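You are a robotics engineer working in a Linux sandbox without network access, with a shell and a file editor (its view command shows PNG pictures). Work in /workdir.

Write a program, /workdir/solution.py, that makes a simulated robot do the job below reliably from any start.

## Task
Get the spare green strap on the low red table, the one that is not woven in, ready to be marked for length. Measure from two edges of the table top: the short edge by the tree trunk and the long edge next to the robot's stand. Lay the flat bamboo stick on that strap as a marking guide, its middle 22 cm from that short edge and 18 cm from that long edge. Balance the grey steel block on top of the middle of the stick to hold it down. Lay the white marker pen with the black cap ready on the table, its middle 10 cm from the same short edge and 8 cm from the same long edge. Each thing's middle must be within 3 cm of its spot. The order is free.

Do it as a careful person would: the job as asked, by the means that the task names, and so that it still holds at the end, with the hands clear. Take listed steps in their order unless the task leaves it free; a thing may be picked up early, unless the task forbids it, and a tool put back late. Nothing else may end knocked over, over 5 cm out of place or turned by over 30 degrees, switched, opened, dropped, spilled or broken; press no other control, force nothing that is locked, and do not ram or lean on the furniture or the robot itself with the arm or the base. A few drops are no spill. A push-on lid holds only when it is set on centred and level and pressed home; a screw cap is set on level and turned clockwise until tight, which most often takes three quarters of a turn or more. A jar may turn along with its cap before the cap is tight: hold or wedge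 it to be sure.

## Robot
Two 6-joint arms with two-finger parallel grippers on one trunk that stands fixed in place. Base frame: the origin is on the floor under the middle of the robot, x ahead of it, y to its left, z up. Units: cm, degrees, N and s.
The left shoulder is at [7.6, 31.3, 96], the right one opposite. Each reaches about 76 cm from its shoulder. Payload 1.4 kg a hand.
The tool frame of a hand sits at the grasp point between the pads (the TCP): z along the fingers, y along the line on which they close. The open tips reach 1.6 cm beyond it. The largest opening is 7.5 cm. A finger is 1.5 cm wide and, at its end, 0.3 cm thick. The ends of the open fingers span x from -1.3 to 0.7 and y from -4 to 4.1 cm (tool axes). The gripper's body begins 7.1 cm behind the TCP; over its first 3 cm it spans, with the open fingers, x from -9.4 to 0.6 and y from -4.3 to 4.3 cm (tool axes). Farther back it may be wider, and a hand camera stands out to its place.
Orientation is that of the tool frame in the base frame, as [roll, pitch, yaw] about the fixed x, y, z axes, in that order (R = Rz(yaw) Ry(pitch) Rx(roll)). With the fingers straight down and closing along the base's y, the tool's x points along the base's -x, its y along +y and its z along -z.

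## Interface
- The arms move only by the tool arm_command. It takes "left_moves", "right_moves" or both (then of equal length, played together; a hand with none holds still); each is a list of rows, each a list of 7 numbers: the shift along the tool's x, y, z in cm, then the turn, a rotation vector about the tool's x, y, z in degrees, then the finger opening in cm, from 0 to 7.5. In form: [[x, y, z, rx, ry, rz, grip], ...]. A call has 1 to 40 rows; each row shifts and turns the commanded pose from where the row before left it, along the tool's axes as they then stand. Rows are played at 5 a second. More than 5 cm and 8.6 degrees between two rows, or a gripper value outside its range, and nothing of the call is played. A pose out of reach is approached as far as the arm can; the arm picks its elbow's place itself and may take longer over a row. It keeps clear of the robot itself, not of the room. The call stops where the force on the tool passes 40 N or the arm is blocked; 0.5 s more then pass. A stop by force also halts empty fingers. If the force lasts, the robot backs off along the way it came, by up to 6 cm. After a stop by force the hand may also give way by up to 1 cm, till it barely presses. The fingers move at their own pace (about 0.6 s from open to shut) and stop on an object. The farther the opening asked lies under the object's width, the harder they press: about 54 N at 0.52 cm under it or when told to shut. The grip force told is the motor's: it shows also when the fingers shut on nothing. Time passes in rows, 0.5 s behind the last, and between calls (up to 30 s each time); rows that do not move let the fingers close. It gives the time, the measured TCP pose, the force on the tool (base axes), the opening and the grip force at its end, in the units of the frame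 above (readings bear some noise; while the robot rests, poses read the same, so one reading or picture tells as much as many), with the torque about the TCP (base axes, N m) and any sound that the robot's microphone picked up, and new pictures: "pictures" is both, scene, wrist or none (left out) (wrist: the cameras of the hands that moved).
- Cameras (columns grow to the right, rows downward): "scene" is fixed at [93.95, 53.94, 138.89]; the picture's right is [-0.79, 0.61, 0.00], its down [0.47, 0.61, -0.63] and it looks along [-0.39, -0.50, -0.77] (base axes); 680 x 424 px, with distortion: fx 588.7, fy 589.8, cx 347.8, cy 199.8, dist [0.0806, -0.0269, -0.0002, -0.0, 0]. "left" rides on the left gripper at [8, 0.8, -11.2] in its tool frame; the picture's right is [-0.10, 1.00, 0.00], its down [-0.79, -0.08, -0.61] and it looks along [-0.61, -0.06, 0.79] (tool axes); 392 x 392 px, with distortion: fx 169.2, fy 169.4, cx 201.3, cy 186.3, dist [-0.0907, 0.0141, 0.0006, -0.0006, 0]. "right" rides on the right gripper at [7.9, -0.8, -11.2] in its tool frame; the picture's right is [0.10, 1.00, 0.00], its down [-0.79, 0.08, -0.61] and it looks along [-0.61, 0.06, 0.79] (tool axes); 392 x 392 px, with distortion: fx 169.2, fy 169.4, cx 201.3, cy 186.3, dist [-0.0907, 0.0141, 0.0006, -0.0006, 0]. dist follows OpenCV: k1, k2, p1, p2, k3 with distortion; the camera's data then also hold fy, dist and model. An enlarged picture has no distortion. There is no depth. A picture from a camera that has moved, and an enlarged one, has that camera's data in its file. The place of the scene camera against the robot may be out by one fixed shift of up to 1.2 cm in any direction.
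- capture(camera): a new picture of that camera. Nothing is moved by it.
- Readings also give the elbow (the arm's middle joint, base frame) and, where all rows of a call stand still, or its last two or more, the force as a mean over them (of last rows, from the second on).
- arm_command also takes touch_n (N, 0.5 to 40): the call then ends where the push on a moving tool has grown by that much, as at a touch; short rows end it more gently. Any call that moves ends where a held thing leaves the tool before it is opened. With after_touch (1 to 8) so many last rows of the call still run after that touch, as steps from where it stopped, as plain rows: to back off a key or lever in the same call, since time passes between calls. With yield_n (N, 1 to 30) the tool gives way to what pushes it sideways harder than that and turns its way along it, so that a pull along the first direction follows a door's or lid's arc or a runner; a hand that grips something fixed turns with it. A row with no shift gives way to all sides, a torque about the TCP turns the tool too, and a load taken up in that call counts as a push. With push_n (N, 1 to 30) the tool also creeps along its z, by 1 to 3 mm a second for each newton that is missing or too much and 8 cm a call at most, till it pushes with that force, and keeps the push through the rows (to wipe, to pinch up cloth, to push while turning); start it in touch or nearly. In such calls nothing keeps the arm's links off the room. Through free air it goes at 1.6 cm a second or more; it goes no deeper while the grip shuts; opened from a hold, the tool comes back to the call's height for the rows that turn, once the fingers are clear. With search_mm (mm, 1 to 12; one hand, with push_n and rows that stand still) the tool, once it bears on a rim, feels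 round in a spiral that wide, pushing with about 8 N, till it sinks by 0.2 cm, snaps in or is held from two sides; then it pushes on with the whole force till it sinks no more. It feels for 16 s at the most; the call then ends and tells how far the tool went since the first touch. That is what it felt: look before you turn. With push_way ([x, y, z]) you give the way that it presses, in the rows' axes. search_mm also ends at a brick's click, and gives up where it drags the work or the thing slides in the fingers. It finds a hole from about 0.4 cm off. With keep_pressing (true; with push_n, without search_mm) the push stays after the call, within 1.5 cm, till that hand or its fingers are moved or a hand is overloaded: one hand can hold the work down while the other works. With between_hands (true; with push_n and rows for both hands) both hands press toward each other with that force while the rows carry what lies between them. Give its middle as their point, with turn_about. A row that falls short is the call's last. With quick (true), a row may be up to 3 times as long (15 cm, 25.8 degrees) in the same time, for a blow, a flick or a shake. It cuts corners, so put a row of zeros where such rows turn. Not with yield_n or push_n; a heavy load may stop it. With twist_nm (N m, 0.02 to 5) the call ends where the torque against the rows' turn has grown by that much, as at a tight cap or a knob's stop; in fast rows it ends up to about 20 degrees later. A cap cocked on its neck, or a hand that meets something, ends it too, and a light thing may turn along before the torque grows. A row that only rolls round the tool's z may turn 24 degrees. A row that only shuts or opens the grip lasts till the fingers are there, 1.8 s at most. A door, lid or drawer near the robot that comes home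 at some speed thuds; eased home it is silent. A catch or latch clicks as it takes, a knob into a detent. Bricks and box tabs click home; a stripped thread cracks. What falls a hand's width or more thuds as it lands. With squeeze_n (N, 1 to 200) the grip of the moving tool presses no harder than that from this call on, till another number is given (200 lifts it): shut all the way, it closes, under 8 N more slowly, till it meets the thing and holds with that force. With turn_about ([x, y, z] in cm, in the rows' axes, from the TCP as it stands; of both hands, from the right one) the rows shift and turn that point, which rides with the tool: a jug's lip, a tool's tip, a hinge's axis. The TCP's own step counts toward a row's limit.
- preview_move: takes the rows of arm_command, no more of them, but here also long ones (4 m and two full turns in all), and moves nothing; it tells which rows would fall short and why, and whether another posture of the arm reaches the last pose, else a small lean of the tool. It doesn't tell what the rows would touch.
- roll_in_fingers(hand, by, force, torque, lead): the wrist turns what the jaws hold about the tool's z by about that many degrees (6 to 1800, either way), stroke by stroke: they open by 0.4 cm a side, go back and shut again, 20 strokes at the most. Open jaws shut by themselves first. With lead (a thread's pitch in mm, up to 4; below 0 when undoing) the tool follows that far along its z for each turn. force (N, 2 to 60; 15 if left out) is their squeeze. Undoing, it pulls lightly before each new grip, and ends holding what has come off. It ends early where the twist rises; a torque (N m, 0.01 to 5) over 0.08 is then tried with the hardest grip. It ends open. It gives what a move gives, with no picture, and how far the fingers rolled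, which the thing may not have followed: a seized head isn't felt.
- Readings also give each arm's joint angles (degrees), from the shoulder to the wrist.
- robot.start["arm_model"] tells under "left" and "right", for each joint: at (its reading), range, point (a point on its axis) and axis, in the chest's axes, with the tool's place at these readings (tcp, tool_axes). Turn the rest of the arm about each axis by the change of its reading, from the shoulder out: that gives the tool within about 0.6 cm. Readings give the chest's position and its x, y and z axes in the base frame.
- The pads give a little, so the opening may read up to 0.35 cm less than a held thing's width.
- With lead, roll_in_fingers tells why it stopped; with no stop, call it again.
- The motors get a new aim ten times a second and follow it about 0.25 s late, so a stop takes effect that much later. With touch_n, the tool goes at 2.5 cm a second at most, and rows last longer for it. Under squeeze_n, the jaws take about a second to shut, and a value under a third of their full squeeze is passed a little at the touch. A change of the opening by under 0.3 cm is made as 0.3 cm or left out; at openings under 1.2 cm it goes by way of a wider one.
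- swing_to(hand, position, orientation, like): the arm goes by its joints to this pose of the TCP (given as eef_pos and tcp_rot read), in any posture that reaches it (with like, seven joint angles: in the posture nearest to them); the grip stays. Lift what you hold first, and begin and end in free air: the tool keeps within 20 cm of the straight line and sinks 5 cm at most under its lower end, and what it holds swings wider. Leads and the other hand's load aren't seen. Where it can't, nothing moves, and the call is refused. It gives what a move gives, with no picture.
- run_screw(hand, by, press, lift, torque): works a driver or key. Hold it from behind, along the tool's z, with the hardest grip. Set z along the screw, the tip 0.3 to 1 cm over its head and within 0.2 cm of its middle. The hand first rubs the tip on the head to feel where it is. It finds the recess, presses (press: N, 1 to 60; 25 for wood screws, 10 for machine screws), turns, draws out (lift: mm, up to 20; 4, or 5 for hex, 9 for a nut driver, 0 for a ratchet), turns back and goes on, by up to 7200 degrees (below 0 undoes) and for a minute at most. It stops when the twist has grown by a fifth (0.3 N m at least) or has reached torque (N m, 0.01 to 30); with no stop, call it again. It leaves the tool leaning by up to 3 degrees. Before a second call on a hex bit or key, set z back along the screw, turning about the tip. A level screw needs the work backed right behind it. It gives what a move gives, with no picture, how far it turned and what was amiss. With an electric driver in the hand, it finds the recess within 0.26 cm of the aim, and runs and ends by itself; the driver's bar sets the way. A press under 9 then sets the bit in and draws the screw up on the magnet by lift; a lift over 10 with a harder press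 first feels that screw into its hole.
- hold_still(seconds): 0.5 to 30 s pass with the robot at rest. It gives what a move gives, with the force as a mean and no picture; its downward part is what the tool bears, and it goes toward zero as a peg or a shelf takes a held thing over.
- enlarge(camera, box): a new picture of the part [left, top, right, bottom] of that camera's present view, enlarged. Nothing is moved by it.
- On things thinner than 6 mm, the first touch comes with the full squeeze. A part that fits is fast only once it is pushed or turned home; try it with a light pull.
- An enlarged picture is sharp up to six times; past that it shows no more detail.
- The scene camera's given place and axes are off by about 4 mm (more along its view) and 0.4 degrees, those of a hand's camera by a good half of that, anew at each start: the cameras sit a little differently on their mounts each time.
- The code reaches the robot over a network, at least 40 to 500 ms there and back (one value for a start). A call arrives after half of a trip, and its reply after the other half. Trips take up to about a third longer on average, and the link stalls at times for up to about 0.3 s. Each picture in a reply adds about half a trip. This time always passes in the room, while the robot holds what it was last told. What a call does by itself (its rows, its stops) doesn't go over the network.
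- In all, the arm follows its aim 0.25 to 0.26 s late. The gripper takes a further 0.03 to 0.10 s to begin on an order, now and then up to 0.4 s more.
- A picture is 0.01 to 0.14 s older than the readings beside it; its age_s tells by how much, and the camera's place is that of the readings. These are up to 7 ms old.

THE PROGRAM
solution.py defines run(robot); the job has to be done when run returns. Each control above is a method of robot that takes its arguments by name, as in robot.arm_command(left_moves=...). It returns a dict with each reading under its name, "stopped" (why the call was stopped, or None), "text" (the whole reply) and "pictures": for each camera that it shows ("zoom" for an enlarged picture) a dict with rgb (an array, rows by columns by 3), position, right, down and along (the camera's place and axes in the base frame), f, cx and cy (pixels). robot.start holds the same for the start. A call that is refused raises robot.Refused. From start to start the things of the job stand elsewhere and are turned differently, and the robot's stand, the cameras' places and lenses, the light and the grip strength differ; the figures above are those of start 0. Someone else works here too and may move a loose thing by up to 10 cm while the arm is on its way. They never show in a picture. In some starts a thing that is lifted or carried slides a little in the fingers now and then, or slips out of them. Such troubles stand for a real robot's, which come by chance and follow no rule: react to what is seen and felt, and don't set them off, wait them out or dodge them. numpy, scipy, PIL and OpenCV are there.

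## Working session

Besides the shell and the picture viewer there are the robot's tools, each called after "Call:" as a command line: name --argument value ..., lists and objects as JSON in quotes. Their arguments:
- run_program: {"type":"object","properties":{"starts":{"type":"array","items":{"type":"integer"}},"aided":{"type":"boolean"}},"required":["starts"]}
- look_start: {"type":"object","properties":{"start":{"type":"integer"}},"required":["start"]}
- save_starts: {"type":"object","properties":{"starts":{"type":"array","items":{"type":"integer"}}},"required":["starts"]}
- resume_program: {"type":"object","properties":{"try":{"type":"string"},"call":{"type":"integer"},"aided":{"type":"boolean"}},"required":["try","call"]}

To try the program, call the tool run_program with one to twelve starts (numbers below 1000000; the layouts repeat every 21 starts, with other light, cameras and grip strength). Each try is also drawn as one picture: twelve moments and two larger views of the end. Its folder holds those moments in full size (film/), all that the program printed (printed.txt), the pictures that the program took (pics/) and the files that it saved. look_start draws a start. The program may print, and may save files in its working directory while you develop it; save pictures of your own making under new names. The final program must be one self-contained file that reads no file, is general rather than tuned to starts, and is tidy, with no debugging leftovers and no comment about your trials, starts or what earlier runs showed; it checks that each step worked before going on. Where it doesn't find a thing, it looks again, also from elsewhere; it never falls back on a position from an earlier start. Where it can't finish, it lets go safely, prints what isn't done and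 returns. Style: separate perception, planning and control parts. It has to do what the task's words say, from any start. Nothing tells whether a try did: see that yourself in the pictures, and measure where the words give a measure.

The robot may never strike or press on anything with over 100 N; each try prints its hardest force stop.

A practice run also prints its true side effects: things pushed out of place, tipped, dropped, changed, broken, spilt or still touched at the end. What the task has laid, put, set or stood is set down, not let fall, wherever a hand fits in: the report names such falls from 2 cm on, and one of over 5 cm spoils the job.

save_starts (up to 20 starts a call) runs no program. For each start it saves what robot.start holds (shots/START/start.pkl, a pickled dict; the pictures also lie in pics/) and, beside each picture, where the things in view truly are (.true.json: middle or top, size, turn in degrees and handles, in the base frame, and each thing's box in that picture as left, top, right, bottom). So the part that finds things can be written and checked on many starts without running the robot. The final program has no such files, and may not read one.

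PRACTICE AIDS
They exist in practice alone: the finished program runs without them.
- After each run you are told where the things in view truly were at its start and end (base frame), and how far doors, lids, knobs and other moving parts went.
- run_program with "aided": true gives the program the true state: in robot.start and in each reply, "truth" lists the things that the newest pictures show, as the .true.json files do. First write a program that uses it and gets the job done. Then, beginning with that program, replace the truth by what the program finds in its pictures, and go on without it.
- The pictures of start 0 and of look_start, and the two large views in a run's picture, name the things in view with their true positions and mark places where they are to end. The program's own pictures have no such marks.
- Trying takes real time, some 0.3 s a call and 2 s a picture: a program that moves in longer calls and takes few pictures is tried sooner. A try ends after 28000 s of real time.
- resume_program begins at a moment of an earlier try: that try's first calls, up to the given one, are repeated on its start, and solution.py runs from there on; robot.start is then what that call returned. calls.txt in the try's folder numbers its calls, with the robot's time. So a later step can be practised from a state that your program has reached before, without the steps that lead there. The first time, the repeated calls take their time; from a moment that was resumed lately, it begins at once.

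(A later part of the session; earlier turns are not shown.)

```bash
cd /workdir; cat > dev/brief.sh <<'E'
#!/bin/bash
# brief.sh run : the log without routine lines
grep -v -E '^(match|strap|under|again|  look|  send .*[0-9]\]$)' /workdir/runs/$1/out.txt | awk '/TRUE/{sub(/^ +TRUE/,"   =>"); print prev $0; prev=""; next} {if(prev!="")print prev; prev=$0} END{print prev}' | sed 's/^truth //' | cut -c1-${2:-260}
E
chmod +x dev/brief.sh; dev/brief.sh 010_start14 | grep -v -E '^(held|support)'
```

```text
  send r [-15.19 -14.81  22.53   0.03   9.    -0.1 ] lag [-0.19  0.19 -0.47  0.03 -1.   -0.1 ] w7.51 F[ 6.  1. -3.]
  send l [-14.92  19.18  23.34   0.02  10.    -0.69] lag [ 0.08  0.18  0.34  0.02  0.   -0.69] w7.51 F[-8.  5.  2.]
[5s] layout stick(7.36,26.28 y1.9 f0.00) block(-7.88,12.25 y92.1 f0.00) pen(-1.28,-26.22 y91.5 f0.00) strap(-4.02,9.55 y21.5 f0.00) ['stick', 'block', 'pen']   => s(7.2,26.7 y182 f-0.05 t0) b(-7.6,12.5 y92 f0.05 t0) p(-0.9,-26.1 y92 f-0.00 t0) strap(-30.6,2.2 
move left block(-7.88,12.25 y92.1 f0.00) h-88 o0.0 t30 l8 -> block(-14.00,18.00 y60.0 f0.00) h60 o0.0 t30 l0 cost 10.0
  send r [-29.25 -25.15  25.52  -0.15   9.31  -0.14] lag [ 0.04  0.06 -0.05 -0.15 -0.69 -0.14] w7.51 F[ 4. -0. -2.]
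  send l [ -7.88  12.34   8.53 -87.64  29.66   7.93] lag [ 0.11 -0.25  0.52  0.24 -0.34 -0.07] w7.51 F[-10.   4.   6.]
  send l [ -7.71  12.9    6.3  -88.02  30.03   8.68] lag [ 0.39 -0.06  0.6  -0.02 -0.31  0.61] w6.99 F[-0. -1. -0.]
  send l [ -8.04  12.81   3.39 -87.65  30.22   8.05] lag [ 0.35  0.07  0.58  0.04 -0.09  0.66] w6.99 F[-0.  0.  1.]
  send l [ -8.07  12.63   2.31 -87.8   30.22   8.13] lag [ 0.29  0.02  0.38 -0.05  0.13  0.8 ] w6.99 F[-8.  4.  6.]
before grip block(-7.90,12.34 y92.3 f0.00)   => s(7.2,26.7 y182 f-0.05 t0) b(-7.6,12.5 y92 f0.05 t0) p(-0.9,-26.1 y92 f-0.00 t0) strap(-30.6,2.2 18.4,18.9)
  send l [ -8.09  12.59   2.35 -87.34  30.17   7.35] lag [ 0.26 -0.02  0.42  0.41  0.07  0.01] w4.15 F[ 1. -0.  2.]
  send l [ -7.83  12.44   2.84 -86.98  30.68   7.49] lag [ 0.53 -0.17  0.91  0.77  0.59  0.15] w4.00 F[-12.   6.  -1.]
gripped block(-7.82,12.18 y-87.0 f0.49)   => s(7.2,26.7 y182 f-0.05 t0) b(-7.3,12.5 y92 f0.25 t5) p(-0.9,-26.1 y92 f-0.00 t0) strap(-30.6,2.2 18.5,18.9)
  send l [ -7.55  12.48   4.37 -86.42  30.77   7.4 ] lag [-0.25  0.21 -0.89 -0.21 -0.49 -0.25] w4.00 F[  5.  -3. -14.]
  send l [ -8.08  12.66   4.6  -86.59  30.13   6.74] lag [-0.25  0.22 -0.75  0.39 -0.04 -0.61] w4.00 F[  6.  -3. -15.]
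  send l [ -9.16  13.51   4.65 -69.38  27.63   7.07] lag [-0.55  0.4  -0.7  -0.77 -2.54  0.64] w4.00 F[  5.  -2. -14.]
  send l [ -9.74  14.16   4.61 -50.94  27.53   7.16] lag [-0.33  0.39 -0.74 -0.71 -2.64  1.65] w4.00 F[  5.  -1. -13.]
  send l [-10.41  14.75   4.65 -32.48  28.43   7.02] lag [-0.22  0.31 -0.7  -0.62 -1.74  2.43] w4.00 F[  6.  -4. -16.]
  send l [-11.11  15.35   4.77 -13.73  29.7    6.42] lag [-0.13  0.24 -0.58 -0.24 -0.46  2.74] w4.00 F[  8.  -5. -19.]
  send l [-12.11  16.07   4.7    4.64  30.26   5.51] lag [-0.34  0.3  -0.65 -0.24  0.09  2.75] w4.00 F[  2.  -1. -14.]
  send l [-12.7   16.51   5.    23.25  31.08   3.65] lag [-0.15  0.07 -0.35 -0.    0.92  1.82] w4.00 F[-3.  3. -9.]
  send l [-12.84  16.74   5.97  41.8   31.44   1.32] lag [ 0.5  -0.36  0.62  0.17  1.27  0.4 ] w4.00 F[-2.  3. -8.]
  send l [-13.33  17.2    6.29  60.22  31.34  -0.83] lag [ 0.81 -0.58  0.94  0.22  1.18 -0.83] w4.00 F[-1.  2. -7.]
  send l [-14.23  17.77   4.5   59.58  29.62  -0.46] lag [ 0.48 -0.45  1.19 -0.2   0.63 -1.29] w4.00 F[-5.  2. -6.]
  send l [-14.12  17.76   2.95  59.72  29.57   0.61] lag [ 0.28 -0.33  0.79 -0.48  0.03 -0.69] w4.00 F[-5.  4. -5.]
  send l [-13.88  17.65   2.79  60.02  29.67   0.43] lag [ 0.32 -0.33  0.93 -0.46 -0.46 -0.25] w4.00 F[-6.  5. -4.]
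  send l [-13.57  17.5    2.76  60.24  30.26  -0.27] lag [ 0.67 -0.47  1.2  -0.22 -0.36 -0.52] w4.00 F[-7.  5. -0.]
  send l [-13.61  17.4    2.74  60.14  30.26  -0.44] lag [ 0.98 -0.72  1.48 -0.09 -0.27 -0.96] w4.00 F[ 5. -3. -5.]
  send l [-13.67  17.48   2.66  60.19  30.16  -0.18] lag [-0.06  0.08 -0.08  0.05 -0.1   0.26] w4.00 F[ 1. -1. -1.]
down block(-13.75,17.83 y60.2 f0.31) block(-14.00,18.00 y60.0 f0.00)   => s(7.2,26.7 y182 f-0.05 t0) b(-13.2,18.6 y-120 f0.05 t1) p(-0.9,-26.1 y92 f-0.00 t0) strap(-30.6,2.2 18.5,18.9)
  send l [-13.67  17.51   2.66  60.18  30.06  -0.18] lag [-0.06  0.11 -0.08  0.05 -0.2   0.26] w7.39 F[-0.  0. -1.]
opened   => s(7.2,26.7 y182 f-0.05 t0) b(-13.2,18.6 y-120 f-0.05 t0) p(-0.9,-26.1 y92 f-0.00 t0) strap(-30.6,2.2 18.5,18.9)
  send l [-13.86  17.57   4.17  60.09  30.16  -0.01] lag [-0.26  0.17 -0.57 -0.05 -0.1   0.43] w7.39 F[ 4. -3. -3.]
  send l [-13.65  17.56  13.21  60.13  30.16  -0.27] lag [-0.05  0.16 -0.53 -0.   -0.1   0.17] w7.39 F[ 4. -3. -3.]
risen   => s(7.2,26.7 y182 f-0.05 t0) b(-13.2,18.6 y-120 f-0.05 t0) p(-0.9,-26.1 y92 f-0.00 t0) strap(-30.6,2.2 18.5,18.9)
  send l [-15.36  19.12  22.12   0.06   9.36   0.46] lag [-0.36  0.12 -0.88  0.06 -0.64  0.46] w7.39 F[-5.  2. -0.]
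  send r [-14.96 -15.03  23.23   0.1   10.21   0.36] lag [ 0.04 -0.03  0.23  0.1   0.21  0.36] w7.51 F[-5. -2.  2.]
[72s] layout stick(7.24,26.26 y2.2 f0.00) block(-13.38,18.24 y60.5 f0.00) pen(-1.23,-26.15 y90.9 f0.00) strap(-4.02,9.55 y21.0 f0.00) ['stick', 'block', 'pen']   => s(7.2,26.7 y182 f-0.05 t0) b(-13.2,18.6 y-120 f-0.05 t0) p(-0.9,-26.1 y92 f-0.00 t0) strap(-30.
move left stick(7.24,26.26 y2.2 f0.00) h2 o-6.0 t40 l0 -> stick(-4.02,9.55 y21.0 f0.10) h21 o-6.0 t40 l0 cost 8.0
  send r [-29.41 -25.1   25.43  -0.39   9.56  -0.1 ] lag [-0.11  0.11 -0.14 -0.39 -0.44 -0.1 ] w7.51 F[ 3.  1. -2.]
  send l [ 0.84 25.64  7.6   2.13 39.79 -0.27] lag [ 0.05 -0.37  0.55 -0.11 -0.21 -0.27] w7.39 F[-9.  1.  6.]
  send l [ 0.81 26.47  3.55  2.11 40.61 -0.4 ] lag [ 0.3  -0.36  0.66 -0.38  0.4  -0.67] w4.99 F[-7.  1.  4.]
  send l [ 0.85 26.56  2.4   2.2  39.93  0.31] lag [ 0.34 -0.29  0.61 -0.06  0.32 -0.36] w4.99 F[-10.   4.   8.]
  send l [ 0.88 26.6   2.11  2.24 40.03  0.23] lag [ 0.41 -0.18  0.62  0.29  0.35 -0.14] w4.99 F[-7.  2.  6.]
  send l [ 1.04 26.58  2.12  1.95 40.23  0.22] lag [ 0.64 -0.1   0.93  0.35  0.57  0.09] w4.99 F[ 2. -0. -0.]
  send l [ 1.16 26.37  2.15  1.67 40.62 -0.24] lag [ 0.98 -0.22  1.26  0.13  1.19 -0.16] w4.99 F[-0.  0.  4.]
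  send l [ 1.26 26.31  2.18  1.67 40.72 -0.24] lag [ 0.1  -0.06  0.03  0.    0.1  -0.  ] w4.99 F[-4.  1.  3.]
touched 0.63   => s(7.2,26.7 y182 f-0.05 t0) b(-13.2,18.6 y-120 f-0.05 t0) p(-0.9,-26.1 y92 f-0.00 t0) strap(-30.6,2.2 18.5,18.9)
  send l [ 0.83 26.39  2.16  1.63 40.52 -0.17] lag [ 0.12 -0.16 -0.34 -0.25  0.62 -0.17] w4.99 F[-2.  0. -0.]
  send l [ 0.71 26.52  2.2   1.89 39.92 -0.08] lag [ 0.02 -0.13 -0.45 -0.26  0.54 -0.25] w4.99 F[ 6. -2. -6.]
  send l [ 0.64 26.52  2.18  1.94 39.62  0.  ] lag [-0.15 -0.1  -0.62 -0.2   0.16 -0.24] w4.99 F[ 2. -1. -3.]
  send l [ 0.53 26.5   2.18  1.78 39.13  0.32] lag [-0.43 -0.09 -0.77 -0.3  -0.71  0.08] w4.99 F[-4.  2. -0.]
  send l [ 0.74 26.56  2.31  2.07 39.62  0.16] lag [-0.5  -0.02 -0.79 -0.12 -1.09  0.24] w4.99 F[ 3. -0. -2.]
before grip stick(7.26,26.70 y1.9 f0.00)   => s(7.2,26.7 y182 f-0.05 t0) b(-13.2,18.6 y-120 f-0.05 t0) p(-0.9,-26.1 y92 f-0.00 t0) strap(-30.6,2.2 18.5,18.9)
  send l [ 0.81 26.61  2.34  2.12 40.02  0.07] lag [-0.44  0.03 -0.76 -0.08 -0.69  0.15] w2.03 F[ 0.  1. -1.]
  send l [ 0.81 26.61  2.35  2.12 40.02  0.07] lag [-0.44  0.03 -0.75 -0.08 -0.69  0.15] w2.03 F[-1. -0.  0.]
gripped stick(7.25,26.85 y2.1 f0.01)   => s(7.2,27.0 y180 f0.05 t0) b(-13.2,18.6 y-120 f-0.05 t0) p(-0.9,-26.1 y92 f-0.00 t0) strap(-30.6,2.2 18.5,18.9)
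  send l [ 0.66 26.6   4.15  1.97 39.52  0.16] lag [-0.59  0.02 -0.94 -0.22 -1.19  0.24] w2.03 F[ 5. -2. -5.]
  send l [ 0.18 26.55  4.39  1.88 38.83  0.33] lag [-0.63 -0.06 -0.95 -0.24 -1.2   0.26] w2.03 F[-2.  1. -0.]
  send l [-2.47 22.19  4.27  6.7  38.93  0.48] lag [-0.57  0.43 -1.07 -0.13 -1.09  0.43] w2.03 F[ 1.  1. -0.]
  send l [-5.21 17.32  4.31 11.13 38.93  0.64] lag [-0.6   0.4  -1.03 -0.43 -1.09  0.6 ] w2.03 F[ 2. -1. -3.]
  send l [-7.   12.03  5.68 15.96 40.02 -0.24] lag [ 0.33 -0.05  0.34 -0.32 -0.   -0.25] w2.03 F[-8.  8.  6.]
  send l [-9.71  7.14  5.77 20.67 40.01 -0.47] lag [ 0.33 -0.09  0.43 -0.33 -0.01 -0.47] w2.03 F[-6.  7.  5.]
  send l [-9.87  7.03  4.32 21.5  40.08 -0.17] lag [ 0.43 -0.12  0.41  0.17  0.05 -0.64] w2.03 F[-1.  0.  2.]
  send l [-9.88  7.05  3.78 21.04 40.14 -0.43] lag [ 0.58 -0.28  0.75  0.21  0.17 -1.07] w2.03 F[1. 0. 1.]
  send l [-10.24   7.35   3.43  20.96  39.66   0.58] lag [ 0.36 -0.15  0.52  0.17 -0.2  -0.49] w2.03 F[-6.  7.  5.]
  send l [-10.09   7.24   3.19  21.04  40.06   0.41] lag [ 0.3  -0.13  0.4   0.21 -0.16 -0.08] w2.03 F[-9. 10.  8.]
  send l [-10.01   7.19   3.07  20.93  40.25   0.03] lag [ 0.33 -0.16  0.58  0.13  0.06 -0.05] w2.03 F[-2.  2.  2.]
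  send l [-10.13   7.33   2.72  20.95  40.15   0.18] lag [ 0.22 -0.05  0.53  0.09  0.19  0.13] w2.03 F[-4.  4.  4.]
  send l [-9.93  7.09  2.46 20.94 40.24 -0.43] lag [ 0.33 -0.18  0.57  0.03  0.4  -0.3 ] w2.03 F[-5.  5.  4.]
  send l [-10.     7.18   2.27  21.    40.14  -0.13] lag [ 0.36 -0.21  0.5   0.02  0.53 -0.43] w2.03 F[-4.  4.  4.]
  send l [-9.96  7.29  2.01 21.12 39.95  0.03] lag [ 0.43 -0.14  0.54  0.14  0.45 -0.4 ] w2.03 F[-8.  7.  5.]
  send l [-9.86  7.06  1.96 20.97 40.14 -0.28] lag [ 0.6  -0.29  0.79  0.11  0.57 -0.67] w2.03 F[-5.  6.  4.]
  send l [-9.78  7.11  2.   21.07 40.24 -0.28] lag [ 0.85 -0.41  0.95  0.18  0.79 -0.96] w2.03 F[ 1. -2. -1.]
  send l [-10.09   7.48   1.91  21.27  40.57   1.01] lag [ 0.8  -0.15  0.98  0.45  1.34  0.06] w2.03 F[-5.  5.  6.]
  send l [-9.77  7.04  1.94 20.98 40.64 -0.51] lag [ 1.05 -0.33  1.13  0.44  1.96 -0.46] w2.03 F[ 2. -3. -0.]
  send l [-9.86  7.08  1.89 21.01 40.34 -0.59] lag [ 1.23 -0.46  1.2   0.45  2.27 -1.05] w2.03 F[-3.  3.  4.]
  send l [-9.95  7.08  1.93 20.86 40.05 -0.05] lag [ 1.31 -0.6   1.36  0.31  2.3  -1.09] w2.03 F[-4.  5.  6.]
  send l [-9.84  7.03  2.05 21.02 40.05  0.03] lag [ 0.1  -0.06  0.12  0.16  0.    0.08] w2.03 F[-6.  7.  6.]
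down stick(-3.83,9.36 y21.0 f-0.29) stick(-4.02,9.55 y21.0 f0.10)   => s(-4.3,9.2 y-161 f0.15 t0) b(-13.2,18.6 y-120 f-0.05 t0) p(-0.9,-26.1 y92 f-0.00 t0) strap(-28.5,-2.4 17.9,20.4)
  send l [-9.76  6.94  2.13 21.   40.14 -0.13] lag [ 0.18 -0.14  0.2   0.14  0.1  -0.08] w5.42 F[-4.  4.  2.]
opened   => s(-4.4,9.2 y-162 f0.05 t2) b(-13.2,18.6 y-120 f-0.05 t0) p(-0.9,-26.1 y92 f-0.00 t0) strap(-28.5,-2.4 17.9,20.4)
  send l [-9.97  7.21  3.58 21.02 39.66  0.66] lag [-0.39  0.42 -0.75 -0.11 -0.58  0.86] w5.42 F[ 5. -4. -5.]
  send l [-9.42  6.93 12.67 21.08 39.95  0.11] lag [ 0.16  0.14 -0.66 -0.05 -0.29  0.31] w5.42 F[ 7. -8. -6.]
risen   => s(-4.4,9.2 y-162 f0.05 t2) b(-13.2,18.6 y-120 f-0.05 t0) p(-0.9,-26.1 y92 f-0.00 t0) strap(-28.5,-2.4 17.9,20.4)
  send l [-15.16  19.03  22.38  -0.07   9.34   0.6 ] lag [-0.16  0.03 -0.62 -0.07 -0.66  0.6 ] w7.51 F[ 7. -3. -3.]
  send r [-15.05 -15.13  23.32   0.03  10.36   0.2 ] lag [-0.05 -0.13  0.32  0.03  0.36  0.2 ] w7.51 F[-4. -1.  1.]
[138s] layout stick(-4.54,8.91 y17.6 f0.10) block(-13.41,18.30 y60.5 f-0.00) pen(-1.24,-26.29 y91.1 f0.00) strap(-3.44,8.47 y28.5 f0.00) ['stick', 'block', 'pen']   => s(-4.4,9.2 y-162 f0.05 t2) b(-13.2,18.6 y-120 f-0.05 t0) p(-0.9,-26.1 y92 f-0.00 t0) strap(-
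move right stick(-4.54,8.91 y17.6 f0.10) h18 o-3.0 t35 l0 -> stick(-3.44,8.47 y28.5 f0.10) h28 o-3.0 t35 l0 cost 0.7
  send l [-31.46  44.56  25.55  -0.11   9.72   0.21] lag [ 0.09 -0.2  -0.02 -0.11 -0.28  0.21] w7.51 F[-0.  0.  0.]
  send r [-7.76  7.67  7.61 17.2  34.69  0.42] lag [ 0.03 -0.21  0.42 -0.39 -0.31  0.42] w7.51 F[-7. -5.  6.]
  send r [-7.44  8.05  3.7  19.05 35.67 -0.07] lag [ 0.28 -0.07  0.52 -0.    0.36  0.35] w4.99 F[-4. -4.  4.]
  send r [-7.92  7.55  2.43 18.82 34.53 -0.58] lag [ 0.11 -0.28  0.35  0.14 -0.11 -0.23] w4.99 F[-5. -4.  4.]
  send r [-7.55  7.91  2.36 18.38 35.31  0.03] lag [ 0.31 -0.15  0.58 -0.17  0.19 -0.2 ] w4.99 F[-7. -5.  6.]
  send r [-7.63  8.    2.01 18.65 35.3   0.27] lag [ 0.42  0.08  0.53 -0.2   0.49  0.07] w4.99 F[-7. -6.  8.]
  send r [-7.65  7.91  1.86 18.84 35.3   0.11] lag [ 0.52  0.22  0.68 -0.05  0.79  0.18] w4.99 F[-5. -4.  5.]
  send r [-7.41  7.95  1.88 18.69 35.4   0.19] lag [ 0.86  0.39  1.   -0.04  1.19  0.37] w4.99 F[-1. -0.  2.]
  send r [-7.36  8.05  1.84 18.65 36.1   0.22] lag [ 1.24  0.67  1.26 -0.08  2.29  0.6 ] w4.99 F[1. 2. 1.]
  send r [-7.19  7.93  1.95 18.39 36.1   0.14] lag [ 0.17 -0.12  0.11 -0.26  0.   -0.08] w4.99 F[-0. -0. -0.]
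touched 0.25   => s(-4.0,9.3 y-160 f0.05 t2) b(-13.2,18.6 y-120 f-0.05 t0) p(-0.9,-26.1 y92 f-0.00 t0) strap(-28.1,-2.6 18.1,20.9)
  send r [-7.77  7.76  1.94 18.67 35.41  0.03] lag [ 0.15 -0.14 -0.25 -0.27  0.41 -0.05] w4.99 F[ 4.  3. -4.]
  send r [-7.82  7.74  1.95 18.72 35.21 -0.06] lag [ 0.07 -0.18 -0.39 -0.23  0.62 -0.1 ] w4.99 F[ 1.  0. -2.]
  send r [-8.01  7.6   1.9  18.77 34.12 -0.27] lag [-0.19 -0.35 -0.59 -0.14 -0.26 -0.37] w4.99 F[-3. -4.  2.]
  send r [-7.84  7.64  2.06 18.72 34.31 -0.18] lag [-0.29 -0.49 -0.58 -0.11 -0.95 -0.55] w4.99 F[ 2.  1. -3.]
  send r [-7.7   7.8   2.09 18.81 35.    0.18] lag [-0.23 -0.46 -0.7   0.02 -0.95 -0.37] w4.99 F[ 5.  3. -6.]
before grip stick(-4.52,8.86 y18.7 f0.10)   => s(-4.8,8.6 y-162 f0.05 t2) b(-13.2,18.6 y-120 f-0.05 t0) p(-0.9,-26.1 y92 f-0.00 t0) strap(-29.1,-2.3 17.7,19.5)
  send r [-7.84  7.78  1.99 18.87 34.9   0.26] lag [-0.38 -0.48 -0.8   0.08 -1.06 -0.29] w1.94 F[-1.  0. -1.]
  send r [-7.84  7.78  2.   18.87 34.9   0.26] lag [-0.38 -0.48 -0.79  0.08 -1.06 -0.29] w1.94 F[-0.  1.  0.]
gripped stick(-4.54,8.91 y18.9 f0.11)   => s(-4.8,8.9 y-163 f0.05 t1) b(-13.2,18.6 y-120 f-0.05 t0) p(-0.9,-26.1 y92 f-0.00 t0) strap(-29.1,-2.3 17.7,19.6)
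  send r [-7.91  7.71  3.66 18.88 34.8   0.25] lag [-0.45 -0.54 -1.02  0.09 -1.16 -0.29] w1.94 F[ 6.  4. -7.]
  send r [-8.19  7.4   3.88 18.9  34.1   0.06] lag [-0.35 -0.37 -1.01  0.03 -0.79 -0.19] w1.94 F[ 4.  2. -4.]
  send r [-7.43  6.4   3.85 28.58 33.41 -0.05] lag [-0.92 -0.4  -1.04  0.08 -1.49 -0.05] w1.94 F[-0.  1. -2.]
  send r [-5.69  7.6   5.15 28.09 36.4   0.16] lag [-0.    0.21  0.23 -0.33  0.01  0.12] w1.94 F[-4. -2.  3.]
  send r [-6.54  6.88  3.05 28.75 35.18 -0.01] lag [ 0.07  0.09  0.3  -0.07  0.29  0.11] w1.94 F[-8. -5.  6.]
  send r [-6.55  6.96  2.81 28.87 34.88 -0.02] lag [0.14 0.04 0.36 0.3  0.27 0.09] w1.94 F[-5. -3.  3.]
  send r [-6.5   7.05  2.53 28.46 34.88 -0.18] lag [ 0.26  0.09  0.38  0.26  0.25 -0.09] w1.94 F[ 2.  1. -1.]
  send r [-6.66  6.87  2.21 28.38 34.58 -0.2 ] lag [ 0.21 -0.03  0.36  0.14 -0.06 -0.29] w1.94 F[-3. -2.  4.]
  send r [-6.61  6.99  2.02 28.4  35.08 -0.09] lag [ 0.22 -0.04  0.47  0.04  0.12 -0.38] w1.94 F[-4. -3.  5.]
  send r [-6.33  7.1   1.99 28.38 35.48 -0.07] lag [ 0.5   0.07  0.74 -0.09  0.7  -0.45] w1.94 F[-8. -6.  8.]
  send r [-6.31  7.22  1.97 28.4  35.37  0.08] lag [ 0.81  0.29  1.02 -0.19  1.18 -0.37] w1.94 F[-4. -2.  4.]
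  send r [-6.16  7.21  2.08 28.43 35.58  0.01] lag [ 0.14 -0.02  0.11  0.03  0.2  -0.07] w1.94 F[-0.  0.  0.]
down stick(-2.99,8.67 y28.4 f0.20) stick(-3.44,8.47 y28.5 f0.10)   => s(-3.1,8.5 y-154 f0.15 t2) b(-13.2,18.6 y-120 f-0.05 t0) p(-0.9,-26.1 y92 f-0.00 t0) strap(-29.0,-2.0 17.9,19.6)
  send r [-6.15  7.21  2.08 28.33 35.58  0.01] lag [ 0.15 -0.02  0.11 -0.07  0.2  -0.07] w5.42 F[ 2.  1. -0.]
opened   => s(-3.1,8.5 y-154 f0.15 t0) b(-13.2,18.6 y-120 f-0.05 t0) p(-0.9,-26.1 y92 f-0.00 t0) strap(-29.1,-2.0 17.9,19.6)
  send r [-6.3   6.94  3.39 28.37 34.98 -0.01] lag [-0.29 -0.25 -0.8   0.11 -0.8   0.05] w5.42 F[ 5.  3. -5.]
  send r [-6.06  7.22 12.41 28.45 35.28 -0.  ] lag [-0.05  0.03 -0.78  0.19 -0.5   0.06] w5.42 F[ 5.  3. -5.]
risen   => s(-3.1,8.5 y-154 f0.15 t0) b(-13.2,18.6 y-120 f-0.05 t0) p(-0.9,-26.1 y92 f-0.00 t0) strap(-29.1,-2.0 17.9,19.6)
  send r [-15.32 -15.11  22.35   0.73   9.02  -0.56] lag [-0.32 -0.11 -0.65  0.73 -0.98 -0.56] w7.51 F[ 0.  1. -1.]
  send l [-14.95  19.    23.34  -0.2   10.52  -0.39] lag [ 0.05 -0.    0.34 -0.2   0.52 -0.39] w7.51 F[-5.  4.  3.]
[196s] layout stick(-3.13,8.21 y25.9 f0.10) block(-13.39,18.32 y60.5 f0.00) pen(-1.32,-26.31 y91.0 f0.00) strap(-3.30,8.12 y27.0 f0.00) ['block', 'pen']   => s(-3.1,8.5 y-154 f0.15 t0) b(-13.2,18.6 y-120 f-0.05 t0) p(-0.9,-26.1 y92 f-0.00 t0) strap(-29.1,-2.0 
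move right block(-13.39,18.32 y60.5 f0.00) h60 o-1.5 t30 l0 -> block(-3.13,8.21 y25.9 f0.80) h26 o-1.5 t30 l0 cost 4.3
  send l [-31.5   44.77  25.56   0.15   9.88   0.28] lag [ 0.05  0.01 -0.01  0.15 -0.12  0.28] w7.51 F[ 2. -1. -1.]
  send r [-14.19  16.52   8.19  59.9   29.9   -0.14] lag [ 0.11 -0.19  0.46 -0.55 -0.1  -0.14] w7.51 F[-5. -4.  4.]
  send r [-14.1   17.14   6.05  60.37  30.55  -0.22] lag [ 0.38  0.05  0.57 -0.19  0.45 -0.36] w6.99 F[-8. -8.  6.]
  send r [-14.46  16.58   3.01  60.16  29.44   0.31] lag [ 0.23 -0.23  0.45  0.25 -0.11 -0.05] w6.99 F[-4. -3.  5.]
  send r [-14.35  16.87   2.18  59.82  30.15  -0.02] lag [ 0.2  -0.21  0.4   0.37  0.05 -0.07] w6.99 F[-6. -6.  5.]
before grip block(-13.38,18.46 y59.7 f-0.00)   => s(-3.1,8.5 y-154 f0.15 t0) b(-13.2,18.6 y-120 f-0.05 t0) p(-0.9,-26.1 y92 f-0.00 t0) strap(-29.1,-2.0 17.9,19.6)
  send r [-14.4   16.88   2.14  59.57  30.15   0.24] lag [ 0.15 -0.21  0.36  0.12  0.04  0.19] w4.00 F[-5. -6.  5.]
  send r [-14.17  17.01   2.44  59.44  29.96  -0.2 ] lag [ 0.39 -0.08  0.66 -0.02 -0.15 -0.25] w4.00 F[-7. -9. -3.]
gripped block(-13.21,18.62 y59.4 f0.30)   => s(-3.1,8.5 y-154 f0.15 t0) b(-13.2,18.6 y-120 f0.05 t1) p(-0.9,-26.1 y92 f-0.00 t0) strap(-29.1,-2.0 17.9,19.6)
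  send r [-14.11  16.59   3.71  59.61  28.65  -0.07] lag [-0.33 -0.34 -1.09  0.19 -1.16  0.39] w4.00 F[  6.   5. -16.]
  send r [-14.58  16.32   4.08  59.53  28.25   0.1 ] lag [-0.42 -0.69 -1.06  0.09 -1.9  -0.14] w4.00 F[ 11.  10. -19.]
  send r [-12.03  13.44   4.03  49.1   27.88  -0.98] lag [-0.98 -0.37 -1.11  0.83 -2.26 -1.14] w4.00 F[-6. -6. -7.]
  send r [-8.11 11.07  5.46 37.64 29.51 -1.53] lag [-0.18  0.47  0.32  0.53 -0.63 -1.61] w4.00 F[-8. -5. -4.]
  send r [-4.94  7.9   5.81 26.39 30.   -1.33] lag [-0.13  0.51  0.67  0.46 -0.14 -1.33] w4.00 F[-14.  -7.  -2.]
  send r [-5.14  7.11  4.81 25.36 29.25  0.32] lag [-0.27 -0.13  0.63 -0.05 -1.04 -1.01] w4.00 F[-8. -4. -3.]
  send r [-5.1   7.68  3.65 25.76 30.26  0.7 ] lag [-0.32 -0.25  0.34 -0.17 -0.92 -0.31] w4.00 F[-16. -10.   2.]
  send r [-4.48  7.9   3.64 25.57 31.07  0.47] lag [ 0.24 -0.16  0.63 -0.48  0.    0.15] w3.97 F[  2.   1. -11.]
  send r [-4.57  8.05  3.54 25.92 31.59 -0.02] lag [ 0.72  0.08  0.65 -0.44  1.44  0.13] w4.00 F[  9.   6. -13.]
  send r [-4.65  8.03  3.71 25.96 30.99 -0.05] lag [ 1.12  0.3   1.12 -0.36  2.29  0.08] w4.00 F[ 10.   5. -15.]
  send r [-4.87  7.89  3.31 25.97 30.88  0.12] lag [-0.23 -0.14 -0.4   0.01 -0.11  0.17] w4.00 F[-1. -0. -1.]
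down block(-3.15,8.62 y26.0 f1.17) block(-3.32,8.54 y25.9 f0.80)   => s(-3.2,8.5 y-153 f0.05 t0) b(-2.2,8.5 y-155 f0.95 t2) p(-0.9,-26.1 y92 f-0.00 t0) strap(-29.1,-2.0 17.9,19.6)
  send r [-4.71  7.97  3.59 25.97 30.88  0.12] lag [-0.06 -0.06 -0.12  0.01 -0.11  0.17] w7.39 F[-3. -3.  2.]
opened   => s(-3.2,8.6 y-154 f0.05 t0) b(-2.3,8.5 y-155 f0.75 t0) p(-0.9,-26.1 y92 f-0.00 t0) strap(-29.1,-2.0 17.9,19.6)
  send r [-5.06  7.71  4.81 26.03 29.89 -0.09] lag [-0.41 -0.31 -0.9   0.07 -1.1  -0.04] w7.39 F[ 4.  2. -3.]
  send r [-4.87  7.86 13.9  26.04 30.48  0.02] lag [-0.22 -0.17 -0.81  0.08 -0.5   0.07] w7.39 F[ 1.  1. -1.]
risen   => s(-3.2,8.6 y-154 f0.05 t0) b(-2.3,8.5 y-155 f0.75 t0) p(-0.9,-26.1 y92 f-0.00 t0) strap(-29.1,-2.0 17.9,19.6)
  send r [-14.94 -14.96  22.46   0.39   9.75  -0.48] lag [ 0.06  0.04 -0.54  0.39 -0.25 -0.48] w7.39 F[ 8.  2. -3.]
  send l [-14.74  18.95  23.39  -0.07  10.68  -0.52] lag [ 0.26 -0.05  0.39 -0.07  0.68 -0.52] w7.51 F[-8.  5.  2.]
[248s] layout stick(-3.26,8.30 y26.0 f0.10) block(-2.49,8.43 y25.4 f0.80) pen(-1.29,-26.42 y90.7 f0.00) strap(-3.22,7.96 y27.0 f0.00) ['pen']   => s(-3.2,8.6 y-154 f0.05 t0) b(-2.3,8.5 y-155 f0.75 t0) p(-0.9,-26.1 y92 f-0.00 t0) strap(-29.1,-2.0 17.9,19.6)
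move right pen(-1.29,-26.42 y90.7 f0.00) h-89 o-3.0 t35 l14 -> pen(-14.00,21.50 y60.0 f0.00) h60 o-3.0 t35 l0 cost 4.5
  send l [-31.45  44.78  25.55   0.13   9.76   0.38] lag [ 0.1   0.02 -0.02  0.13 -0.24  0.38] w7.51 F[ 3. -0. -2.]
  send r [ -1.33 -23.14   8.15 -89.11  34.88  13.84] lag [ 0.17 -0.12  0.53  0.16 -0.12 -0.16] w7.39 F[-8. -2.  3.]
  send r [ -1.73 -23.31   4.95 -88.9   34.79  13.85] lag [ 0.16 -0.19  0.37  0.15 -0.34 -0.31] w4.58 F[-6. -1.  4.]
  send r [ -1.41 -23.     3.04 -89.4   35.    14.42] lag [ 0.44 -0.1   0.39  0.   -0.34  0.11] w4.58 F[-6. -1.  5.]
  send r [ -1.61 -23.03   2.53 -89.31  35.15  14.07] lag [ 0.53 -0.03  0.8  -0.06 -0.19  0.18] w4.58 F[-4. -2.  5.]
before grip pen(-1.48,-26.49 y90.7 f0.00)   => s(-3.2,8.6 y-154 f0.05 t0) b(-2.3,8.5 y-155 f0.75 t0) p(-0.9,-26.1 y92 f-0.00 t0) strap(-29.1,-2.0 17.9,19.6)
  send r [ -1.5  -23.06   2.3  -89.33  35.52  14.42] lag [ 0.64 -0.07  0.57 -0.08  0.18  0.53] w1.77 F[ 1. -0.  1.]
  send r [ -1.5  -23.06   2.3  -89.33  35.52  14.42] lag [ 0.64 -0.07  0.57 -0.08  0.18  0.53] w1.77 F[ 2. -0.  1.]
gripped pen(-1.46,-26.49 y-89.3 f0.00)   => s(-3.2,8.6 y-154 f0.05 t0) b(-2.3,8.5 y-155 f0.75 t0) p(-0.6,-26.1 y93 f-0.10 t33) strap(-29.1,-2.0 17.9,19.6)
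  send r [ -1.31 -23.15   4.07 -89.39  35.54  13.93] lag [-0.45 -0.02 -0.8   0.02 -0.16 -1.01] w1.77 F[ 6.  2. -4.]
  send r [ -2.1  -23.16   4.36 -89.39  35.62  13.12] lag [-0.6  -0.1  -0.94 -0.05  0.1  -1.3 ] w1.83 F[ 8.  1. -6.]
  send r [ -2.17 -23.13   4.28 -89.11  35.6   12.96] lag [  4.15  -4.22  -1.02 -53.11   0.08   0.35] w0.00 F[ 0.  0. -0.] STOP stopped in row 1 (right hand): the held thing left the tool; the commanded pose is now the measured one
  send r [ -2.21 -23.14   4.32 -89.1   35.56  12.73] lag [-0.04 -0.01  0.04  0.01 -0.03 -0.23] w3.39 F[-3. -1.  1.]
  send r [ -2.51 -23.27   5.81 -89.16  35.6   12.24] lag [-0.27 -0.12 -0.55 -0.07  0.07 -0.25] w3.39 F[ 5.  1. -4.]
  send r [ -2.52 -23.32  14.72 -89.23  35.59  12.17] lag [-0.27 -0.17 -0.64 -0.13  0.06 -0.33] w3.39 F[ 9.  2. -6.]
risen   => s(-3.2,8.6 y-154 f0.05 t0) b(-2.3,8.5 y-155 f0.75 t0) p(-1.6,-26.1 y94 f-0.00 t18) strap(-29.1,-2.0 17.9,19.6)
interrupted the load has slipped out of the fingers
  send r [-15.16 -15.35  22.46  -0.43   9.36  -0.26] lag [-0.16 -0.35 -0.54 -0.43 -0.64 -0.26] w7.51 F[ 1.  1. -2.]
  send r [-15.16 -15.25  22.51  -0.34   9.46  -0.26] lag [-0.16 -0.25 -0.49 -0.34 -0.54 -0.26] w7.51 F[ 2. -0. -2.] SHORT RESTATED
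  send l [-14.74  19.12  23.18   0.04  10.06  -0.21] lag [ 0.26  0.12  0.18  0.04  0.06 -0.21] w7.51 F[-8.  5.  2.]
[290s] layout stick(-3.29,8.31 y26.1 f0.10) block(-2.49,8.43 y25.3 f0.80) pen(-2.01,-26.21 y92.7 f0.00) strap(-3.22,7.96 y27.0 f0.00) ['pen']   => s(-3.2,8.6 y-154 f0.05 t0) b(-2.3,8.5 y-155 f0.75 t0) p(-1.6,-26.1 y94 f-0.00 t18) strap(-29.1,-2.0 17.9,19.6)
move right pen(-2.01,-26.21 y92.7 f0.00) h-87 o0.0 t40 l14 -> pen(-14.00,21.50 y60.0 f0.00) h60 o0.0 t40 l0 cost 4.6
  send l [-31.56  44.71  25.48   0.33   9.26   0.62] lag [-0.01 -0.05 -0.09  0.33 -0.74  0.62] w7.51 F[ 4. -0. -3.]
  send r [ -2.18 -25.66   8.04 -86.98  39.61  13.97] lag [ 0.02  0.1   0.48  0.32 -0.39 -0.03] w7.51 F[-5. -0.  4.]
  send r [ -1.92 -26.16   5.15 -88.9   39.9   14.55] lag [ 0.4  -0.07  0.56 -0.26 -0.49  0.52] w4.67 F[ 0. -1.  0.]
  send r [ -2.53 -26.1    2.91 -88.13  39.92  13.96] lag [ 0.15 -0.05  0.5  -0.22 -0.57  0.48] w4.67 F[-6. -0.  4.]
  send r [ -2.24 -26.08   2.36 -88.06  40.45  13.49] lag [ 0.2  -0.01  0.79 -0.11 -0.12 -0.03] w4.67 F[-11.  -1.   9.]
before grip pen(-2.10,-26.57 y91.8 f0.00)   => s(-3.2,8.6 y-154 f0.05 t0) b(-2.3,8.5 y-155 f0.75 t0) p(-1.6,-26.1 y94 f-0.00 t18) strap(-29.1,-2.0 17.9,19.6)
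  send r [ -2.09 -26.08   2.15 -88.    40.41  13.8 ] lag [ 0.35 -0.    0.58 -0.05 -0.16  0.28] w1.57 F[-3. -0.  2.]
  send r [ -2.1  -26.08   2.15 -88.    40.41  13.8 ] lag [ 0.34 -0.    0.58 -0.05 -0.16  0.28] w1.57 F[-3. -1.  3.]
gripped pen(-2.08,-26.57 y-88.0 f0.00)   => s(-3.2,8.6 y-154 f0.05 t0) b(-2.3,8.5 y-155 f0.75 t0) p(-1.4,-26.1 y93 f-0.00 t19) strap(-29.1,-2.0 17.9,19.6)
  send r [ -2.24 -26.21   4.05 -88.2   40.43  13.34] lag [-0.47 -0.13 -0.68 -0.15  0.18 -0.74] w1.57 F[ 6.  1. -4.]
  send r [ -2.67 -26.06   4.3  -87.99  40.45  12.89] lag [-0.57  0.01 -0.85  0.    0.05 -0.91] w1.57 F[10.  1. -8.]
  send r [ -5.97 -21.35   4.34 -41.62  39.53  11.6 ] lag [-0.68 -0.04 -0.81 -0.6  -0.87 -0.67] w1.57 F[ 3.  0. -4.]
  send r [ -9.06 -16.54   4.47   5.65  39.5   10.54] lag [-0.57  0.   -0.68 -0.32 -0.91 -0.19] w1.57 F[ 1.  1. -2.]
  send r [-12.25 -12.15   4.56  52.27  39.62   9.85] lag [-0.57 -0.37 -0.59 -0.69 -0.79  0.65] w1.57 F[ 0. -1. -3.]
  send r [-13.83  -7.03   4.61  59.51  39.77   8.42] lag [-0.52 -0.42 -0.54 -0.49 -0.64  0.75] w1.57 F[-1.  0. -0.]
  send r [-15.14  -1.71   4.75  60.2   39.75   6.86] lag [-0.48 -0.33 -0.4   0.2  -0.66  0.72] w1.57 F[ 1. -1. -1.]
  send r [-15.85   3.73   5.33  60.17  40.16   5.13] lag [-0.11 -0.2   0.18  0.17 -0.25  0.53] w1.57 F[-1. -1.  2.]
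  send r [-14.92   9.61   5.73  60.11  40.91   3.  ] lag [ 0.31 -0.04  0.58  0.11  0.5  -0.07] w1.57 F[-3. -3.  4.]
  send r [-14.29  15.27   5.67  60.36  41.02   1.48] lag [ 0.45 -0.09  0.52  0.36  0.61 -0.06] w1.57 F[-4. -3.  4.]
  send r [-13.86  21.11   5.73  60.18  41.16   0.03] lag [0.38 0.04 0.58 0.18 0.75 0.03] w1.57 F[-4. -4.  4.]
  send r [-14.34  21.08   4.    60.22  40.24   0.01] lag [0.33 0.02 0.54 0.4  0.59 0.04] w1.57 F[-6. -8.  6.]
  send r [-14.44  21.21   3.05  59.51  40.12  -0.07] lag [ 0.33  0.04  0.44 -0.09  0.3  -0.02] w1.57 F[-2. -2.  1.]
  send r [-14.48  21.15   2.83  59.71  40.22  -0.06] lag [ 0.3  -0.01  0.52 -0.38  0.11 -0.08] w1.57 F[-4. -4.  4.]
  send r [-14.34  21.16   2.5   59.72  40.51   0.11] lag [ 0.4  -0.04  0.49 -0.66  0.22  0.02] w1.57 F[-1. -1.  1.]
  send r [-14.48  21.36   2.43  60.02  40.62  -0.11] lag [ 0.37  0.13  0.72 -0.64  0.43 -0.09] w1.57 F[-7. -7.  6.]
  send r [-14.31  21.39   2.44  60.03  40.92   0.05] lag [ 0.5   0.33  1.03 -0.61  0.94 -0.04] w1.57 F[-6. -5.  6.]
  send r [-14.19  21.45   2.48  59.91  41.33  -0.15] lag [ 0.12  0.05  0.04 -0.12  0.41 -0.2 ] w1.57 F[ 0. -1.  1.]
down pen(-13.74,21.75 y59.9 f0.34) pen(-14.00,21.50 y60.0 f0.00)   => s(-3.2,8.6 y-154 f0.05 t0) b(-2.3,8.5 y-155 f0.75 t0) p(-14.0,22.1 y-120 f-0.00 t32) strap(-29.1,-2.0 17.9,19.6)
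  send r [-14.27  21.26   2.41  59.87  40.82  -0.03] lag [ 0.03 -0.13 -0.03 -0.16 -0.1  -0.08] w5.37 F[ 1.  1. -2.]
opened   => s(-3.2,8.6 y-154 f0.05 t0) b(-2.3,8.5 y-155 f0.75 t0) p(-14.1,22.1 y-120 f-0.10 t36) strap(-29.1,-2.0 17.9,19.6)
  send r [-14.46  21.01   3.79  59.91  40.11   0.16] lag [-0.15 -0.38 -0.65 -0.12 -0.81  0.11] w5.37 F[ 5.  4. -6.]
  send r [-14.4   21.19  12.8   59.95  40.62   0.04] lag [-0.09 -0.2  -0.64 -0.08 -0.3  -0.02] w5.37 F[ 5.  4. -3.]
risen   => s(-3.2,8.6 y-154 f0.05 t0) b(-2.3,8.5 y-155 f0.75 t0) p(-14.1,22.1 y-120 f-0.10 t36) strap(-29.1,-2.0 17.9,19.6)
  send r [-15.41 -15.07  22.47   0.48   9.25  -0.21] lag [-0.41 -0.07 -0.53  0.48 -0.75 -0.21] w7.48 F[ 4.  1. -4.]
  send l [-14.63  19.12  23.2    0.12  10.06  -0.18] lag [ 0.37  0.12  0.2   0.12  0.06 -0.18] w7.51 F[-6.  5.  2.]
[356s] layout stick(-3.25,8.29 y26.2 f0.10) block(-2.47,8.39 y25.2 f0.80) pen(-14.05,21.86 y239.2 f-0.00) strap(-3.25,8.03 y27.0 f0.00) []   => s(-3.2,8.6 y-154 f0.05 t0) b(-2.3,8.5 y-155 f0.75 t0) p(-14.1,22.1 y-120 f-0.10 t36) strap(-29.1,-2.0 17.9,19.6)
```

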